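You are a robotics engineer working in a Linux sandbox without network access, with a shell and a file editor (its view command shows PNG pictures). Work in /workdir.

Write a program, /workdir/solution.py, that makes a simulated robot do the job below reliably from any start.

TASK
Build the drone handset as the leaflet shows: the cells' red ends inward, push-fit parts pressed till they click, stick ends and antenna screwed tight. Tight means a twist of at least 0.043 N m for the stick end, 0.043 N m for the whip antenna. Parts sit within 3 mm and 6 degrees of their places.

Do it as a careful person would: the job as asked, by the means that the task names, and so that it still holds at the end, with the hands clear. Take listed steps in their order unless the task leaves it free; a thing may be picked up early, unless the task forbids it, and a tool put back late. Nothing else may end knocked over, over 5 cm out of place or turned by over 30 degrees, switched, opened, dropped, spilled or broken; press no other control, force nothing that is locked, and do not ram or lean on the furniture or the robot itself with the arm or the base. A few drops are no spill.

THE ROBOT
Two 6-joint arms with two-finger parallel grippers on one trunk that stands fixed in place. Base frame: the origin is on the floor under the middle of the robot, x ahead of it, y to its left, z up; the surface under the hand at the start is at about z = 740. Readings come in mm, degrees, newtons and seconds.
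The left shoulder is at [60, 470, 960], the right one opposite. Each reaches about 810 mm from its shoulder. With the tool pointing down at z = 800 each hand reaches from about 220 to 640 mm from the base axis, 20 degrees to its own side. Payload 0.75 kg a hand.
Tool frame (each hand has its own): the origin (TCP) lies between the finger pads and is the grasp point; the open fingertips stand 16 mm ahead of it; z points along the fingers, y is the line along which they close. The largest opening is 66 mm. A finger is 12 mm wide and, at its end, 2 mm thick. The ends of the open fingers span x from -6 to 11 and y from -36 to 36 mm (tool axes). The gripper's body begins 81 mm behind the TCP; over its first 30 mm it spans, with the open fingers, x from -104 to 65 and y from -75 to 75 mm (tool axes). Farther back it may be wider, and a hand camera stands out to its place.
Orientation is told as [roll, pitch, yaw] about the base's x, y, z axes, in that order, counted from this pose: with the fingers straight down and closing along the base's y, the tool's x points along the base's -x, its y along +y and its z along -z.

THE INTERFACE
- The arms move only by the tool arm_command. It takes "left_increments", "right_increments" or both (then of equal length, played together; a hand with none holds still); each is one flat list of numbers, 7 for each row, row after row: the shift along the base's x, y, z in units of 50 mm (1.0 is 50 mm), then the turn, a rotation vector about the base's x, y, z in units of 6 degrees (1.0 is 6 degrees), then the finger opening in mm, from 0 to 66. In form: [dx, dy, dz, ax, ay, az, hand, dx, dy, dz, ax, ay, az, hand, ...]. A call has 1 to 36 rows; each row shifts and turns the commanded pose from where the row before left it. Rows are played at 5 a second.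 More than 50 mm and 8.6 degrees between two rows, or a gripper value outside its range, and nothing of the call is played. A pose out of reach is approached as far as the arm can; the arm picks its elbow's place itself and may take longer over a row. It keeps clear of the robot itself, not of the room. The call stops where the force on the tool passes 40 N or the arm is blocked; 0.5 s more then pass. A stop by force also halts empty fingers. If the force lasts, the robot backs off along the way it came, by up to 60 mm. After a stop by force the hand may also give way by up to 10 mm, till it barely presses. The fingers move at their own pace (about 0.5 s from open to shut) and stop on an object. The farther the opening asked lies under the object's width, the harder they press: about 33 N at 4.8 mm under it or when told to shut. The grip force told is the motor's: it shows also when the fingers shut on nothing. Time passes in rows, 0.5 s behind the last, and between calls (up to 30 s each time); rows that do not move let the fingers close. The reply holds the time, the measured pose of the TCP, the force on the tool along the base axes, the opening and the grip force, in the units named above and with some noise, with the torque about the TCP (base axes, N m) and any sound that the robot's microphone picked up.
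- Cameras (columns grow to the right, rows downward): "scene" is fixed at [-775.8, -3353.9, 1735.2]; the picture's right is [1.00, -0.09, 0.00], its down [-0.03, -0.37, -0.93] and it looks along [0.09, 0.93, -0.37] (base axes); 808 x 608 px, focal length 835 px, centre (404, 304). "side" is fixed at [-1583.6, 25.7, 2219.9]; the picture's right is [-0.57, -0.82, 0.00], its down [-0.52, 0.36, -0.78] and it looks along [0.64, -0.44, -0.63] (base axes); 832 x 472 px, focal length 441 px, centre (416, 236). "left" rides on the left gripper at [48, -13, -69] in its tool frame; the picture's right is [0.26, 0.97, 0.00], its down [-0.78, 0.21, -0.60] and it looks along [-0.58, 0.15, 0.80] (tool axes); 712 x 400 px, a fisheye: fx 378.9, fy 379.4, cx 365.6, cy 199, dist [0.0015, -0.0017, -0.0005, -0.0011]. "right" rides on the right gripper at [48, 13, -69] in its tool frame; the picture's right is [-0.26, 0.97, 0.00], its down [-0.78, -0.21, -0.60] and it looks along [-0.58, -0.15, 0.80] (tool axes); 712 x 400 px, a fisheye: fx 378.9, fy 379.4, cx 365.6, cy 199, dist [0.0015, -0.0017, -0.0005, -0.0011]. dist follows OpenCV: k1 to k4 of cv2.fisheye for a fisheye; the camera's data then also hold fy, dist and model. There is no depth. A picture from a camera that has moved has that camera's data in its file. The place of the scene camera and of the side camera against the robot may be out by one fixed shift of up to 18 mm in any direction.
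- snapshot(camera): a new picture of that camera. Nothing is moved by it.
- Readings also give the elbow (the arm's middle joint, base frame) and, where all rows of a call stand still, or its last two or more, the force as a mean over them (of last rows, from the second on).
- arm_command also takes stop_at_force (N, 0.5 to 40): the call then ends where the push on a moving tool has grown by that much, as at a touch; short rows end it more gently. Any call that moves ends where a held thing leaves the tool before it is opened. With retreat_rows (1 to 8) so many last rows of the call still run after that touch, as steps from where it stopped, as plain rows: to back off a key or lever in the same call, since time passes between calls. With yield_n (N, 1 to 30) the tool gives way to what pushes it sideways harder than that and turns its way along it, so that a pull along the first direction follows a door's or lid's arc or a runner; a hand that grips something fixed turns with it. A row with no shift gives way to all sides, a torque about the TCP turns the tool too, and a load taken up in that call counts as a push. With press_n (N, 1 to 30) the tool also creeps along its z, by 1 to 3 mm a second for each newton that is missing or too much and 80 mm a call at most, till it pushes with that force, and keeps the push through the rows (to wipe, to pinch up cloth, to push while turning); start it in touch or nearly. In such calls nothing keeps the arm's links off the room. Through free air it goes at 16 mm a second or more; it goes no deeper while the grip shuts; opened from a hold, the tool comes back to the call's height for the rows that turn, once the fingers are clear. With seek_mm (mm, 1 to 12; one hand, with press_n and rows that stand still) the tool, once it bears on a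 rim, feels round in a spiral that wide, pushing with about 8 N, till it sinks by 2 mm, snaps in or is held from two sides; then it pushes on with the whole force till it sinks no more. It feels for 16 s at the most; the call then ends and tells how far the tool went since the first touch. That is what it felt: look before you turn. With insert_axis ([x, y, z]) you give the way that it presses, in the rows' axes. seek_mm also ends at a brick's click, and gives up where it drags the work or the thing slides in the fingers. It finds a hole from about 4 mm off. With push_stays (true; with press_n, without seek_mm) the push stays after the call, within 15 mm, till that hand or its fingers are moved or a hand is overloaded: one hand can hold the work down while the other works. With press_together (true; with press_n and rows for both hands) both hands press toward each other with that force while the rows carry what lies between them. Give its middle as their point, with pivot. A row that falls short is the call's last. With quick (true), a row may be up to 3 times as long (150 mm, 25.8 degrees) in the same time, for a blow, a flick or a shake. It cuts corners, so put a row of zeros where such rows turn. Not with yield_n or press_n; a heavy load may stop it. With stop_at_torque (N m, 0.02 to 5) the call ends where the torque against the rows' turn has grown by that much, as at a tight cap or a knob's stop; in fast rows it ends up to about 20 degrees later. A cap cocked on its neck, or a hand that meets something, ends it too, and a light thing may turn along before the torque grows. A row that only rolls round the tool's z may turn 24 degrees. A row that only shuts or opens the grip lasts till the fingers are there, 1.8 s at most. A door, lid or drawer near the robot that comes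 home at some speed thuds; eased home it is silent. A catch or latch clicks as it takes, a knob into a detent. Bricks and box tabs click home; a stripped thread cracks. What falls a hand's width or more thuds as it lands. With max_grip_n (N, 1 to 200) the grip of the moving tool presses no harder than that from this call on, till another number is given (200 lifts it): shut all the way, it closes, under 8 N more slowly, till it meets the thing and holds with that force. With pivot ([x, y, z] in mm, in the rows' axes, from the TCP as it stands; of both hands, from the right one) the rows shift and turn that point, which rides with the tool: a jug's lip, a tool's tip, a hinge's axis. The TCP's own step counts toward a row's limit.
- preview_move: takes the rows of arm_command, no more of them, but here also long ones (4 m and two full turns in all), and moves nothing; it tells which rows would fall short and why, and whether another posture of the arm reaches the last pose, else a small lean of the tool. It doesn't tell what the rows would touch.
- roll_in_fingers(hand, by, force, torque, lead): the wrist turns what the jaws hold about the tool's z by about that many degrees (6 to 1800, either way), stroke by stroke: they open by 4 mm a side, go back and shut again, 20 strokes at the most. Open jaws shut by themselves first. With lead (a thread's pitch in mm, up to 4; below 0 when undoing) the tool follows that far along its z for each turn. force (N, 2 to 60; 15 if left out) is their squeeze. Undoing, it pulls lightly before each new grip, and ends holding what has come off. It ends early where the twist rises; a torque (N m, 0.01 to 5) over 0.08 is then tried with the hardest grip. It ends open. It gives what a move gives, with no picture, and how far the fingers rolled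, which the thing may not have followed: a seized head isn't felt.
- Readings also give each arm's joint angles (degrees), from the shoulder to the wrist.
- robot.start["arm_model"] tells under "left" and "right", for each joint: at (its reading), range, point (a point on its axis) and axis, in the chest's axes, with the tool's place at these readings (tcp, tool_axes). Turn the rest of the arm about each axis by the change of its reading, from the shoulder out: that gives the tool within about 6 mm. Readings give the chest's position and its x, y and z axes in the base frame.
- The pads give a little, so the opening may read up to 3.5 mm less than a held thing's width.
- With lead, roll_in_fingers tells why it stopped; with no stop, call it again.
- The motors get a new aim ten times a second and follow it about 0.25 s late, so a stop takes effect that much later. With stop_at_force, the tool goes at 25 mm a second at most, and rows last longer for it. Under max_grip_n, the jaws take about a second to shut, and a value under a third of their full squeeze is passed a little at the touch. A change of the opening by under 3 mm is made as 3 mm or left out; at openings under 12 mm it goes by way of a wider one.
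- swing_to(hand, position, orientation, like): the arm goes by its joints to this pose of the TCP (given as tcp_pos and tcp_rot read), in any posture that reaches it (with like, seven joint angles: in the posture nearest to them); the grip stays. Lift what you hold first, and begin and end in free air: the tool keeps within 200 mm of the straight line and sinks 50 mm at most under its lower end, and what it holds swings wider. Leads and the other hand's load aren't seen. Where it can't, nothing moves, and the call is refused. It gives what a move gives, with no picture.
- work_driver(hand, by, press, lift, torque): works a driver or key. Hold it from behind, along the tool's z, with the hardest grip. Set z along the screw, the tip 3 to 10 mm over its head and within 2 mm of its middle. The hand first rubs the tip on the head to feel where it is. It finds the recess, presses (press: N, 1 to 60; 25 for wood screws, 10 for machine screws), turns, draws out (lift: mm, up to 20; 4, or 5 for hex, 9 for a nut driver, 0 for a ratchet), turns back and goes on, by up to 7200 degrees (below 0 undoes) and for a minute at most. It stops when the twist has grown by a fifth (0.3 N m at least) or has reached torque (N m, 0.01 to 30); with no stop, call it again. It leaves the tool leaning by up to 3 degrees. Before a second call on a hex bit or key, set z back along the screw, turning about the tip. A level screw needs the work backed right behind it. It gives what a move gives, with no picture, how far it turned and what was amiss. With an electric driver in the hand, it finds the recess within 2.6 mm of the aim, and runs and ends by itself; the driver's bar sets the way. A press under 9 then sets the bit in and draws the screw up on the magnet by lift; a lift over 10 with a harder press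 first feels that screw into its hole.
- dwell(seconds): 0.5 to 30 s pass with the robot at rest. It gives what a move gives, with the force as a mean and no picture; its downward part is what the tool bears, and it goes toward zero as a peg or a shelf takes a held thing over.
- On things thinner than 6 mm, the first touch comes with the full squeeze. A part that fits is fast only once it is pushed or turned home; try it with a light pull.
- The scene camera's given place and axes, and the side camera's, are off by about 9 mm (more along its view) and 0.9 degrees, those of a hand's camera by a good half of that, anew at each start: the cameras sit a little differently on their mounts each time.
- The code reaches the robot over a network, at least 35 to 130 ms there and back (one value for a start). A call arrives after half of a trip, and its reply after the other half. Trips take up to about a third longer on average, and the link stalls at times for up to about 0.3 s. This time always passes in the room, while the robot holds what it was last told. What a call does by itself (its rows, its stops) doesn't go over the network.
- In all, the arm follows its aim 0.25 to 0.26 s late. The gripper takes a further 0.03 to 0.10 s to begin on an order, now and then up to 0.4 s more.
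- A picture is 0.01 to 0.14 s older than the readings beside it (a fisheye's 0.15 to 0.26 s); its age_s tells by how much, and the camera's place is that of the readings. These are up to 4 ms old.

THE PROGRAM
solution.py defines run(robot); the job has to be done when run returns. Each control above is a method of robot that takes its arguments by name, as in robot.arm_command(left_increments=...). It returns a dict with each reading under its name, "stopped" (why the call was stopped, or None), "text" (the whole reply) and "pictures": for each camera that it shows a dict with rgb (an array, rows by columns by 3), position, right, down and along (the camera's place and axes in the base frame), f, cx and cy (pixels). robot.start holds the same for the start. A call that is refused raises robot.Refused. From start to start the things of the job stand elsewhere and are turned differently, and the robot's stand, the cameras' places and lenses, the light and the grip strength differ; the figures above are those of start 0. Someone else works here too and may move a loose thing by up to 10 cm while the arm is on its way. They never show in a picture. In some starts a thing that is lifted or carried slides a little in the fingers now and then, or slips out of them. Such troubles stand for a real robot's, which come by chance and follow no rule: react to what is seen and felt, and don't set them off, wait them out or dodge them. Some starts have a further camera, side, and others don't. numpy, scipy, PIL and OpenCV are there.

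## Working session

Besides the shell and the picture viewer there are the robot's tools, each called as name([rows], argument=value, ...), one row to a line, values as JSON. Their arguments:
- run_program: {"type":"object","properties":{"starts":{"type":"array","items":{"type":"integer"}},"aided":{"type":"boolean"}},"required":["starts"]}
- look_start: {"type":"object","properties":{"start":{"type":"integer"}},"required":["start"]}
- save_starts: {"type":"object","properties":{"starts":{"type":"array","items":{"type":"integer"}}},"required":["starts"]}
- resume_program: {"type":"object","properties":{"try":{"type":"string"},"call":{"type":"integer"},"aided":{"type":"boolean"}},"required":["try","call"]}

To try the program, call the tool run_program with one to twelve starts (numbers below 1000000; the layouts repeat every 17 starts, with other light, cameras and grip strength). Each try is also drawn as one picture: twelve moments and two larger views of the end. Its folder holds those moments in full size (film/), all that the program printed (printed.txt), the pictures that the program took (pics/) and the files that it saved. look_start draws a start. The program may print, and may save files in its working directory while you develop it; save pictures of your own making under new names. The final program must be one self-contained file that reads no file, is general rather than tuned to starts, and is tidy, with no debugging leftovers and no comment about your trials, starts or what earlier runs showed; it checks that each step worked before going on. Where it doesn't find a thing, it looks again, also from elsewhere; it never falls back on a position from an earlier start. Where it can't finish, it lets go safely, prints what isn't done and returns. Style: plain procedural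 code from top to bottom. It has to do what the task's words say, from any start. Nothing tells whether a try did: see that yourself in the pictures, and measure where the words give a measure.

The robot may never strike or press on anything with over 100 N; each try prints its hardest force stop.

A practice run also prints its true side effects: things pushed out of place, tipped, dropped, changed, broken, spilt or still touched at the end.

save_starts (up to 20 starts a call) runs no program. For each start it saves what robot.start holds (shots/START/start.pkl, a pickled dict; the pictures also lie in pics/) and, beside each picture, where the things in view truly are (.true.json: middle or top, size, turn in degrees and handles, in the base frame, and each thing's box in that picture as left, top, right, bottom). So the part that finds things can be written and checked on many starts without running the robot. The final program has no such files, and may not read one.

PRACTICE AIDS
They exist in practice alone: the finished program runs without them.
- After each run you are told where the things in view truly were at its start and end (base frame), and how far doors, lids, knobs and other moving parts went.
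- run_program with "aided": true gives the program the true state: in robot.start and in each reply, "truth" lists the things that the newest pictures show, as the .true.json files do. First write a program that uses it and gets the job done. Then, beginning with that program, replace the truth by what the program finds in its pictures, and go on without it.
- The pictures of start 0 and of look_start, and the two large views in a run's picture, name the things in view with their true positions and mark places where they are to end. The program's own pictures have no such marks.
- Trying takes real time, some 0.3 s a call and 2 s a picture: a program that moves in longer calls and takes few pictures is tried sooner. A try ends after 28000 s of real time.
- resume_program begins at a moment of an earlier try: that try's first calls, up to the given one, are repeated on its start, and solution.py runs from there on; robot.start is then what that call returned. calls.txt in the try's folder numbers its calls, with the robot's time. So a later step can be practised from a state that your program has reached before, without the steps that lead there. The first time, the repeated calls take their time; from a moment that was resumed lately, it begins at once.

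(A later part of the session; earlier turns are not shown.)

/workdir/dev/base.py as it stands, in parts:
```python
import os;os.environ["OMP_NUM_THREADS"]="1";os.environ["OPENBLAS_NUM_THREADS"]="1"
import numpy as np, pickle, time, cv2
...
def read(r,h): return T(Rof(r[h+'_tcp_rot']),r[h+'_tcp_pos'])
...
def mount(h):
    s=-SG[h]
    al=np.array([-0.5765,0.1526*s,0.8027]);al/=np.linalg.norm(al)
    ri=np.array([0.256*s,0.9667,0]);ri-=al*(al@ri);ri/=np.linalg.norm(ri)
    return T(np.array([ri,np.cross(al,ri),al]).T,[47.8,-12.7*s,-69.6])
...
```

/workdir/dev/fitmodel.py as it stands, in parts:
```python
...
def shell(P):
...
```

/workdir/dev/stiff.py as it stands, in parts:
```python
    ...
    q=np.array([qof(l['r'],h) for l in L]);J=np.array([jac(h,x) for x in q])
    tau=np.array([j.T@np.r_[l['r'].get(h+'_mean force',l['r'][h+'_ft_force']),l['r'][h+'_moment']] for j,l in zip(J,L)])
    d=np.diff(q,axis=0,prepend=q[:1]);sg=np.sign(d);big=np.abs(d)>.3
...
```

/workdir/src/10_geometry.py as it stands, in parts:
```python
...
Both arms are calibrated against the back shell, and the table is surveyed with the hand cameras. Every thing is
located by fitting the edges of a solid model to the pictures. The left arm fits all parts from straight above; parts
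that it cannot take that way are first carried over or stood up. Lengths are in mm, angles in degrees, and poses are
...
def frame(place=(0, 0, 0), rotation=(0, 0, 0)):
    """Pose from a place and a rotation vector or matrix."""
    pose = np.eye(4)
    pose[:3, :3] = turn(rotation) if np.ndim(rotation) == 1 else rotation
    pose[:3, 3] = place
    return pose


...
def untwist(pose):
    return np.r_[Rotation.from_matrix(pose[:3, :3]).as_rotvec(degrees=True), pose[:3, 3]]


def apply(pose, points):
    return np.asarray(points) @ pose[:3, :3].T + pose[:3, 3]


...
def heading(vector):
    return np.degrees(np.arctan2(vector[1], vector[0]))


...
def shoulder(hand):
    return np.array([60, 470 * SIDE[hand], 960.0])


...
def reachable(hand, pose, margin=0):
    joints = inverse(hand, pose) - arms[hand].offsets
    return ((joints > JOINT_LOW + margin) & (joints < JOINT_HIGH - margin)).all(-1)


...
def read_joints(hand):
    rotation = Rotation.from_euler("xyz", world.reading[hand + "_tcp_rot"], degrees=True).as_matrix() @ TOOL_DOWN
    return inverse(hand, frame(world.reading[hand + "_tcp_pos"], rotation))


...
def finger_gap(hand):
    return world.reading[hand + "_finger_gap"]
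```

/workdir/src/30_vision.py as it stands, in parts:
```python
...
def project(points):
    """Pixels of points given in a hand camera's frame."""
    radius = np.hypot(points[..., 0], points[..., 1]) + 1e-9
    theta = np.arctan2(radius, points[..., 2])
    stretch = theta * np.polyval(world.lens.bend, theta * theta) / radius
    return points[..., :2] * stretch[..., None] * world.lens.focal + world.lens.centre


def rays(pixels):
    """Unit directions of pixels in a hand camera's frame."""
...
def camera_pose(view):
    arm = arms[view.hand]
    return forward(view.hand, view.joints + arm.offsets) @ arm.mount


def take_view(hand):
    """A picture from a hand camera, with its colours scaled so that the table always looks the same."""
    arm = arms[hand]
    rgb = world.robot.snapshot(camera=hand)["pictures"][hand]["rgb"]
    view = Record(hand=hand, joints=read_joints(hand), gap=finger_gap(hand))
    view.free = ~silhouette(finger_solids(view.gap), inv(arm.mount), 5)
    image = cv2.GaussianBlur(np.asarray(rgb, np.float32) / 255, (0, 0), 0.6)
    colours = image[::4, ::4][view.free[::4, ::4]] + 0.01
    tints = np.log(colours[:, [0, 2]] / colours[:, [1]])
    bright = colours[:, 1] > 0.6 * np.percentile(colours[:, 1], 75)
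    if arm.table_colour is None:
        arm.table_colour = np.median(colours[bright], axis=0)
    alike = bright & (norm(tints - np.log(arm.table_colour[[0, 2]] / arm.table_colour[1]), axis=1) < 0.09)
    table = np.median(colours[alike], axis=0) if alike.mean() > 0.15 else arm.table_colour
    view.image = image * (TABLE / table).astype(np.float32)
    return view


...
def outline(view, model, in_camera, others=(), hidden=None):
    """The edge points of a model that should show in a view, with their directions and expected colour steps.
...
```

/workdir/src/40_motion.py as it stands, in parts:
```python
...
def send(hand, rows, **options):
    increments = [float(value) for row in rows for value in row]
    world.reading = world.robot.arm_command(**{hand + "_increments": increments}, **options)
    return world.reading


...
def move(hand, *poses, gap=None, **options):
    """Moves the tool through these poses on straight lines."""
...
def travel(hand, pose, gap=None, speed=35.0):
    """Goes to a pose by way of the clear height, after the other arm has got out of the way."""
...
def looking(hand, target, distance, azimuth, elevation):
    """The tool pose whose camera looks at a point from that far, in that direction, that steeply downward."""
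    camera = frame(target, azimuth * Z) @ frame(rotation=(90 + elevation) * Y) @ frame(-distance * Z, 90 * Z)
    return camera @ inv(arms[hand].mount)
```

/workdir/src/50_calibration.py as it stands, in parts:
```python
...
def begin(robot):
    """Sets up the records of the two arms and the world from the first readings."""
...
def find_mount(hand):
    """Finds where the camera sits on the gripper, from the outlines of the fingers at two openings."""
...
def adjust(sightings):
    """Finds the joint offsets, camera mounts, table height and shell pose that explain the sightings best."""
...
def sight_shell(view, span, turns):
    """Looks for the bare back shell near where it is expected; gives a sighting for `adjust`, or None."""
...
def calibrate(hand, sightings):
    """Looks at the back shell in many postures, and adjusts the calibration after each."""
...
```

```bash
cd /workdir/src; cat > 60_survey.py <<'E'
# ---------------------------------------------------------------- survey

def on_plane(view, pixels, height):
    """Where the rays of these pixels meet the level plane that high above the table."""
    camera = camera_pose(view)
    directions = rays(np.asarray(pixels, float)) @ camera[:3, :3].T
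    drop = np.minimum(directions[..., 2:], -0.05)
    return camera[:3, 3] + directions * (world.table + height - camera[2, 3]) / drop


def look_round(hand, shift=0):
    """Pictures of this arm's half of the table."""
    views = []
    columns = (90, 240, 390, 540) if hand == "left" else (-330, -200, -70)
    for x, distance, elevation, ys in ((370, 290, 72, columns), (600, 310, 56, columns[::-1])):
        for y in ys:
            target = np.array([x + shift, y + shift, world.table])
            pose = looking(hand, target, distance, 0.6 * heading(target - shoulder(hand)) + shift, elevation)
            if reachable(hand, pose):
                move(hand, pose, gap=OPEN) if views else travel(hand, pose, OPEN)
                views.append(take_view(hand))
    return views


def find_shell(views):
    """Finds the back shell as a large grey patch that its model fits; gives a sighting of it, or None."""
    patches = []
    for view in views:
        red, green, blue = cv2.split(cv2.GaussianBlur(view.image, (0, 0), 2))
        grey = view.free & (blue > 0.9 * red) & (blue < 1.5 * red) & (green < 1.3 * red) & (green > 0.1) & (green < 0.55)
        grey = cv2.morphologyEx(grey.astype(np.uint8), cv2.MORPH_CLOSE, np.ones((15, 15)))
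        for contour in cv2.findContours(grey, cv2.RETR_EXTERNAL, cv2.CHAIN_APPROX_SIMPLE)[0]:
            centre, sides, slant = cv2.minAreaRect(on_plane(view, contour[:, 0], 15)[:, :2].astype(np.float32))
            patches.append((norm(np.sort(sides) - [140, 184]), centre, slant, view))
    for _, centre, slant, view in sorted(patches, key=lambda patch: patch[0])[:6]:
        world.shell = frame((*centre, world.table), slant * Z)
        sighting = sight_shell(view, 20, [quarter + fine for quarter in range(0, 360, 90) for fine in (-4, 0, 4)])
        if sighting:
            seen = camera_pose(view) @ sighting[1].in_camera
            world.shell = frame((*seen[:2, 3], world.table), heading(seen[:, 0]) * Z)
            return sighting
    return None


E
cat > /workdir/dev/harness.py <<'E'
import os;os.environ["OMP_NUM_THREADS"]="1";os.environ["OPENBLAS_NUM_THREADS"]="1"
import sys,glob,pickle,time,types,traceback,re
import numpy as np,cv2
cv2.setNumThreads(1)
np.set_printoptions(precision=2,suppress=True,linewidth=200)
def source(): return ''.join(open(f).read() for f in sorted(glob.glob('/workdir/src/*.py')))
def load(text=None):
    m=types.ModuleType('main');sys.modules['main']=m;exec(compile(text or source(),'main.py','exec'),m.__dict__);return m
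class Spy:
    def __init__(s,robot,n=0):
        s.robot=robot;s.start=robot.start;s.Refused=robot.Refused;s.n=n;s.f=open('trace.txt','w',buffering=1);s.truth={};s.t0=time.time();s.note(robot.start);s.last=robot.start
    def note(s,r):
        if r.get('truth'): s.truth=r['truth']
    def say(s,*a): print(f'[{s.n}]',*a,file=s.f)
    def __getattr__(s,name):
        def call(**kw):
            r=getattr(s.robot,name)(**kw);s.n+=1;s.note(r)
            if name=='snapshot': s.rgb=r['pictures'][kw['camera']]['rgb'];return r
            s.last=r;h=kw.get('hand') or ('left' if 'left_increments' in kw else 'right')
            extra=[l for l in r['text'].split('\n') if not re.match(r'(time|left_|right_|chest|left joints|right joints)',l)]
            rows=len(kw.get(h+'_increments',[]))//7
            s.say(' ',name[:4],h[0],rows,{k:v for k,v in kw.items() if 'incr' not in k and k!='hand'} or '',r[h+'_tcp_pos'],r[h+'_tcp_rot'],'F',r.get(h+'_mean force',r[h+'_ft_force']),'g',r[h+'_finger_gap'],r[h+'_grip_force'],'t',r['time'],r['stopped'] or '',' / '.join(extra))
            return r
        return call
def overlay(m,view,model,pose,name,label='',crop=True,im=None,**scene):
    e=m.outline(view,model,pose,**scene);s=2
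    if im is None: im=cv2.resize((255*np.clip(view.image[...,::-1],0,1)**.8).astype(np.uint8),None,fx=s,fy=s,interpolation=cv2.INTER_CUBIC)
    if len(e.points):
        u=(m.project(m.apply(pose,e.points))+.5)*s-.5
        for p,n in zip(u,e.across):
            t=np.array([n[1],-n[0]])*.7;cv2.line(im,tuple(((p-t)*16).astype(int)),tuple(((p+t)*16).astype(int)),(255,0,255),1,cv2.LINE_AA,4)
    if name is None: return im
    im=im[::-1,::-1].copy();cv2.putText(im,label,(5,20),0,.7,(0,255,255),2);cv2.imwrite(name,im,[1,88])
def pack(v):
    d=dict(vars(v));d.pop('cache',None);d['image']=(np.clip(v.image,0,1.59)*160).round().astype(np.uint8);return d
def unpack(m,d):
    v=m.Record(**d);v.image=d['image'].astype(np.float32)/160;return v
def instrument(m,spy,keep=True):
    os.makedirs('views',exist_ok=True);take=m.take_view
    def take_view(hand):
        v=take(hand);v.n=spy.n
        if keep: pickle.dump(dict(view=pack(v),arms=m.arms,table=m.world.table,shell=getattr(m.world,'shell',None),truth=spy.truth),open(f'views/{spy.n:04d}.pkl','wb'))
        return v
    m.take_view=take_view
def checkpoint(m,spy,name):
    w={k:v for k,v in vars(m.world).items() if k not in('robot','reading')}
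    pickle.dump(dict(n=spy.n,world=w,arms=m.arms),open(f'cp_{name}.pkl','wb'));spy.say('CHECKPOINT',name)
def restore(m,robot,path):
    d=pickle.load(open(path,'rb'));spy=Spy(robot,d['n']);vars(m.world).update(d['world']);m.arms.update(d['arms']);m.world.robot=spy;m.world.reading=robot.start;return spy
E
cd /workdir; cat > solution.py <<'E'
import sys;sys.path.insert(0,'/workdir/dev')
from harness import *
def run(robot):
    m=load();spy=Spy(robot);instrument(m,spy);t=time.process_time()
    m.begin(spy);views=[]
    for h in m.HANDS:
        m.find_mount(h);print(h,'mount',m.arms[h].mount[:3,3])
    for h in ('right','left'): views+=m.look_round(h)
    s=[m.find_shell(views)];print('shell',m.world.shell[:2,3],s[0] and s[0][1].score)
    m.adjust(s)
    for h in ('left','right'): m.calibrate(h,s)
    print(len(s),[round(float(x[1].score),2) for x in s])
    R=np.array([m.untwist(m.inv(m.camera_pose(v)@f.in_camera)@m.world.shell) for v,f,w in s])
    print('rms',np.sqrt((R**2).mean(0)),'table',m.world.table,m.world.shell[:2,3],m.heading(m.world.shell[:,0]))
    for h in m.HANDS: print(m.arms[h].offsets,m.untwist(m.arms[h].mount@m.inv(m.arms[h].finger_mount)))
    print('cpu',time.process_time()-t)
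    pickle.dump([pack(v) for v in views],open('survey.pkl','wb'));checkpoint(m,spy,'cal')
E
```

```text
(no output)
```

run_program(starts=[3,7], aided=true)

```text
start 3: the program crashed; ended at 53 s after 42 calls; force stops 0; side effects: none; picture: runs/008_start3/film.png
truly, at the start (base frame, mm): main board middle [524.0, 270.0, 746.0], turned -48.0 degrees; round speaker middle [349.0, 49.0, 745.0], turned -91.0 degrees; round cell middle [380.0, -222.0, 749.0], turned 117.0 degrees; stick gimbal middle [425.0, 231.0, 763.0], turned -72.0 degrees; round cell middle [633.0, 156.0, 749.0], turned 107.0 degrees; stick gimbal middle [329.0, 276.0, 763.0], turned 9.0 degrees; radio module middle [561.0, 141.0, 747.0], turned -80.0 degrees; cooling fan middle [434.0, -203.0, 744.0], turned -134.0 degrees; display middle [269.0, -131.0, 750.0], turned -78.0 degrees; stick end middle [594.0, -33.0, 746.0], turned 147.0 degrees; trim knob middle [455.0, -312.0, 747.0], turned -44.0 degrees; stick end middle [360.0, 16.0, 746.0], turned 83.0 degrees; trim knob middle [346.0, -300.0, 747.0], turned 57.0 degrees; toggle switch middle [564.0, 86.0, 747.0], turned 44.0 degrees; toggle switch middle [680.0, -276.0, 747.0], turned -87.0 degrees; toggle switch middle [591.0, 33.0, 747.0], turned 167.0 degrees
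truly, at the end (base frame, mm): main board middle [524.0, 270.0, 746.0], turned -48.0 degrees; round speaker middle [349.0, 49.0, 745.0], turned -91.0 degrees; round cell middle [380.0, -222.0, 749.0], turned 117.0 degrees; stick gimbal middle [425.0, 231.0, 763.0], turned -72.0 degrees; round cell middle [633.0, 156.0, 749.0], turned 107.0 degrees; stick gimbal middle [329.0, 276.0, 763.0], turned 9.0 degrees; radio module middle [561.0, 141.0, 747.0], turned -80.0 degrees; cooling fan middle [434.0, -203.0, 744.0], turned -134.0 degrees; display middle [269.0, -131.0, 750.0], turned -78.0 degrees; stick end middle [594.0, -33.0, 746.0], turned 147.0 degrees; trim knob middle [455.0, -312.0, 747.0], turned -44.0 degrees; stick end middle [360.0, 16.0, 746.0], turned 83.0 degrees; trim knob middle [346.0, -300.0, 747.0], turned 57.0 degrees; toggle switch middle [564.0, 86.0, 747.0], turned 44.0 degrees; toggle switch middle [680.0, -276.0, 747.0], turned -87.0 degrees; toggle switch middle [591.0, 33.0, 747.0], turned 167.0 degrees
left mount [ 45.06 -11.81 -69.54]
right mount [ 50.96  12.04 -76.71]
shell [468.33  75.99] 0.499998621220998
Traceback (most recent call last):
  File "solution.py", line 11, in run
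    for h in ('left','right'): m.calibrate(h,s)
                               ~~~~~~~~~~~^^^^^
  File "main.py", line 716, in calibrate
main.Trouble: the back shell was not seen well enough to calibrate the left arm

start 7: the program crashed; ended at 53 s after 42 calls; force stops 0; side effects: none; picture: runs/008_start7/film.png
truly, at the start (base frame, mm): main board middle [394.0, 436.0, 746.0], turned -144.0 degrees; round speaker middle [273.0, -37.0, 745.0], turned 30.0 degrees; round cell middle [320.0, 149.0, 749.0], turned -119.0 degrees; stick gimbal middle [317.0, 53.0, 763.0], turned -159.0 degrees; round cell middle [403.0, -203.0, 749.0], turned -37.0 degrees; stick gimbal middle [346.0, 259.0, 763.0], turned 135.0 degrees; radio module middle [325.0, -197.0, 747.0], turned 167.0 degrees; cooling fan middle [363.0, -24.0, 744.0], turned -95.0 degrees; display middle [435.0, -285.0, 750.0], turned 35.0 degrees; stick end middle [655.0, 151.0, 746.0], turned -162.0 degrees; trim knob middle [745.0, -260.0, 747.0], turned 111.0 degrees; stick end middle [622.0, -61.0, 746.0], turned 104.0 degrees; trim knob middle [324.0, -46.0, 747.0], turned 142.0 degrees; toggle switch middle [316.0, -290.0, 747.0], turned -22.0 degrees; toggle switch middle [551.0, -131.0, 749.0], turned 137.0 degrees; toggle switch middle [543.0, -161.0, 749.0], turned -180.0 degrees
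truly, at the end (base frame, mm): main board middle [394.0, 436.0, 746.0], turned -144.0 degrees; round speaker middle [273.0, -37.0, 745.0], turned 30.0 degrees; round cell middle [320.0, 149.0, 749.0], turned -119.0 degrees; stick gimbal middle [317.0, 53.0, 763.0], turned -159.0 degrees; round cell middle [403.0, -203.0, 749.0], turned -37.0 degrees; stick gimbal middle [346.0, 259.0, 763.0], turned 135.0 degrees; radio module middle [325.0, -197.0, 747.0], turned 167.0 degrees; cooling fan middle [363.0, -24.0, 744.0], turned -95.0 degrees; display middle [435.0, -285.0, 750.0], turned 35.0 degrees; stick end middle [655.0, 151.0, 746.0], turned -162.0 degrees; trim knob middle [745.0, -260.0, 747.0], turned 111.0 degrees; stick end middle [622.0, -61.0, 746.0], turned 104.0 degrees; trim knob middle [324.0, -46.0, 747.0], turned 142.0 degrees; toggle switch middle [316.0, -290.0, 747.0], turned -22.0 degrees; toggle switch middle [551.0, -131.0, 749.0], turned 137.0 degrees; toggle switch middle [543.0, -161.0, 749.0], turned -180.0 degrees
left mount [ 52.98 -14.84 -81.26]
right mount [ 54.14  18.41 -72.23]
shell [450.86  69.54] 0.6402864669832901
Traceback (most recent call last):
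  File "solution.py", line 11, in run
    for h in ('left','right'): m.calibrate(h,s)
                               ~~~~~~~~~~~^^^^^
  File "main.py", line 716, in calibrate
main.Trouble: the back shell was not seen well enough to calibrate the left arm
```

```bash
cd /workdir; tail -8 runs/008_start3/trace.txt | cut -c1-200; python3 - <<'E'
import sys;sys.path.insert(0,'dev')
from harness import *
m=load()
class R: start=pickle.load(open('shots/3/start.pkl','rb'))
m.begin(R)
f=sorted(glob.glob('runs/008_start3/views/*'))
print(f[-6:])
d=pickle.load(open(f[-1],'rb'));m.arms.update(d['arms']);m.world.shell=d['shell'];m.world.table=d['table']
print(m.arms['left'].offsets,d['table'],d['shell'])
v=unpack(m,d['view']);overlay(m,v,m.MODELS['back shell'],m.inv(m.camera_pose(v))@m.world.shell,'v/a.jpg')
E
```

```text
[27]   arm_ l 5  [302.6, 401.4, 934.5] [-4.8, 18.2, -24.7] F [7.7, -3.8, 0.4] g 66.0 0.1 t 34.0  
[29]   arm_ l 6  [297.1, 530.5, 935.2] [-5.1, 18.4, -8.4] F [-5.7, -2.4, -0.4] g 66.0 0.1 t 35.9  
[31]   arm_ l 6  [467.8, 529.3, 923.0] [-0.8, 3.3, -10.4] F [-9.3, 0.3, -0.3] g 66.0 0.1 t 37.9  
[33]   arm_ l 5  [470.0, 400.6, 925.2] [-1.1, 2.6, -20.3] F [-9.5, 2.1, -1.8] g 66.0 0.1 t 39.5  
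[35]   arm_ l 5  [472.2, 270.4, 924.3] [-1.0, 2.8, -28.4] F [-11.3, 5.8, -2.0] g 66.0 0.0 t 41.3  
[37]   arm_ l 6  [477.8, 136.2, 926.9] [-1.1, 2.4, -35.6] F [-14.7, 11.7, -2.4] g 66.0 0.0 t 43.2  
[39]   arm_ l 9  [378.3, 158.4, 922.7] [1.5, 2.7, -60.5] F [8.3, -8.9, 0.3] g 66.0 0.0 t 48.0  
[41]   arm_ l 9  [428.2, 141.2, 950.8] [-10.1, 17.1, -55.4] F [-15.6, 12.6, -5.0] g 66.0 0.1 t 53.0  
['runs/008_start3/views/0032.pkl', 'runs/008_start3/views/0034.pkl', 'runs/008_start3/views/0036.pkl', 'runs/008_start3/views/0038.pkl', 'runs/008_start3/views/0040.pkl', 'runs/008_start3/views/0042.pkl']
[ 0.03  0.27 -0.76 -2.13  0.25  3.48] 740.754122029744 [[ -0.01   1.     0.   457.96]
 [ -1.    -0.01   0.    63.89]
 [  0.     0.     1.   740.75]
 [  0.     0.     0.     1.  ]]
```

```bash
cd /workdir; ls; ls src dev runs; wc -l src/*.py dev/*.py; cat src/10_geometry.py
```

```text
dev
pics
runs
shots
solution.py
src
start0
up.py
v
dev:
__pycache__
base.py
cal0.pkl
cal0.py
crops.py
fing.pkl
fing0.py
fing1.py
fitmodel.py
harness.py
joint.py
kin0.pkl
kin3.pkl
kin5.pkl
kin8.pkl
parts0.py
sfm.pkl
sfm.py
shellfit.pkl
shellfit2.pkl
stiff.py
truth.py
vis.py

runs:
002_start1
003_start0
004_start5
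005_start5
006_start0
006_start3
006_start5
006_start8
007_start3
007_start5
008_start3
008_start7

src:
10_geometry.py
20_models.py
30_vision.py
40_motion.py
50_calibration.py
60_survey.py
  139 src/10_geometry.py
  171 src/20_models.py
  202 src/30_vision.py
  118 src/40_motion.py
   88 src/50_calibration.py
   44 src/60_survey.py
  127 dev/base.py
   20 dev/cal0.py
   12 dev/crops.py
   22 dev/fing0.py
   39 dev/fing1.py
   70 dev/fitmodel.py
   49 dev/harness.py
   33 dev/joint.py
   94 dev/parts0.py
   57 dev/sfm.py
   23 dev/stiff.py
    6 dev/truth.py
  158 dev/vis.py
 1472 total
"""Builds the drone handset.

Both arms are calibrated against the back shell, and the table is surveyed with the hand cameras. Every thing is
located by fitting the edges of a solid model to the pictures. The left arm fits all parts from straight above; parts
that it cannot take that way are first carried over or stood up. Lengths are in mm, angles in degrees, and poses are
4 x 4 matrices in the base frame unless their name says otherwise.
"""
import itertools
from types import SimpleNamespace as Record

import cv2
import numpy as np
from numpy.linalg import inv, norm
from scipy.optimize import least_squares
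from scipy.spatial.transform import Rotation

HANDS = ("left", "right")
SIDE = {"left": 1, "right": -1}
X, Y, Z = np.eye(3)

arms = {}
world = Record()


class Trouble(Exception):
    """A step did not work out."""


# ---------------------------------------------------------------- frames

def turn(vector):
    """Rotation matrix of a rotation vector."""
    return Rotation.from_rotvec(vector, degrees=True).as_matrix()


def frame(place=(0, 0, 0), rotation=(0, 0, 0)):
    """Pose from a place and a rotation vector or matrix."""
    pose = np.eye(4)
    pose[:3, :3] = turn(rotation) if np.ndim(rotation) == 1 else rotation
    pose[:3, 3] = place
    return pose


def twist(six):
    """Pose from a rotation vector followed by a shift."""
    return frame(six[3:], six[:3])


def untwist(pose):
    return np.r_[Rotation.from_matrix(pose[:3, :3]).as_rotvec(degrees=True), pose[:3, 3]]


def apply(pose, points):
    return np.asarray(points) @ pose[:3, :3].T + pose[:3, 3]


def shifted(pose, shift):
    return frame(pose[:3, 3] + shift, pose[:3, :3])


def unit(vector):
    return vector / (norm(vector, axis=-1, keepdims=True) + 1e-12)


def heading(vector):
    return np.degrees(np.arctan2(vector[1], vector[0]))


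def angle(a, b):
    return np.degrees(np.arccos(np.clip(unit(a) @ unit(b), -1, 1)))


def spread(rotation, shift):
    """Information matrix of a pose that is known to within these deviations, in its own axes."""
    return np.diag(1.0 / np.r_[np.broadcast_to(rotation, 3), np.broadcast_to(shift, 3)] ** 2)


# ---------------------------------------------------------------- kinematics

UPPER_ARM, FOREARM, WRIST = np.array([60.0, 0, 300]), 300.0, 199.8
JOINT_LOW = np.array([-100, -100, 26, -115, 12, -165])
JOINT_HIGH = np.array([100, 68, 160, 115, 120, 165])
FRICTION = np.array([0.22, 0.7, 0.42, 0.12, 0.1, 0.3])
TOOL_DOWN = np.diag([-1.0, 1, -1])


def shoulder(hand):
    return np.array([60, 470 * SIDE[hand], 960.0])


def forward(hand, joints):
    """Tool pose at these angles of waist, shoulder, elbow, forearm roll, wrist pitch and wrist roll."""
    r = turn(np.array([Z, Y, Y, Z, Y, Z]) * joints[:, None])
    upper = r[0] @ r[1]
    fore = upper @ r[2]
    tool = fore @ r[3] @ r[4] @ r[5]
    return frame(shoulder(hand) + upper @ UPPER_ARM + FOREARM * fore[:, 2] + WRIST * tool[:, 2], tool)


def inverse(hand, pose):
    """Joint angles for one tool pose or a stack of them; a pose too far away gives a straight elbow."""
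    wrist = pose[..., :3, 3] - WRIST * pose[..., :3, 2] - shoulder(hand)
    upper, crook = norm(UPPER_ARM), np.arctan2(UPPER_ARM[0], UPPER_ARM[2])
    waist = np.arctan2(wrist[..., 1], wrist[..., 0])
    bend = np.arccos(np.clip(((wrist ** 2).sum(-1) - upper ** 2 - FOREARM ** 2) / (2 * upper * FOREARM), -1, 1))
    lean = (np.arctan2(norm(wrist[..., :2], axis=-1), wrist[..., 2])
            - np.arctan2(FOREARM * np.sin(bend), upper + FOREARM * np.cos(bend)))
    fore = turn(np.degrees(waist)[..., None] * Z) @ turn(np.degrees(lean + bend)[..., None] * Y)
    rest = np.swapaxes(fore, -1, -2) @ pose[..., :3, :3]
    return np.degrees(np.stack([waist, lean - crook, bend + crook, np.arctan2(rest[..., 1, 2], rest[..., 0, 2]),
                                np.arccos(np.clip(rest[..., 2, 2], -1, 1)),
                                np.arctan2(rest[..., 2, 1], -rest[..., 2, 0])], -1))


def reachable(hand, pose, margin=0):
    joints = inverse(hand, pose) - arms[hand].offsets
    return ((joints > JOINT_LOW + margin) & (joints < JOINT_HIGH - margin)).all(-1)


def sag(joints):
    """How far gravity draws each joint beyond its command."""
    upper, fore = np.sin(np.radians([joints[1] + 11.3, joints[1] + joints[2]]))
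    return np.array([0, 1.2 * upper + 0.45 * fore, 0.6 * fore, 0, 0, 0])


def read_joints(hand):
    rotation = Rotation.from_euler("xyz", world.reading[hand + "_tcp_rot"], degrees=True).as_matrix() @ TOOL_DOWN
    return inverse(hand, frame(world.reading[hand + "_tcp_pos"], rotation))


def tool_pose(hand):
    """Where the tool truly is."""
    return forward(hand, read_joints(hand) + arms[hand].offsets)


def finger_gap(hand):
    return world.reading[hand + "_finger_gap"]
```

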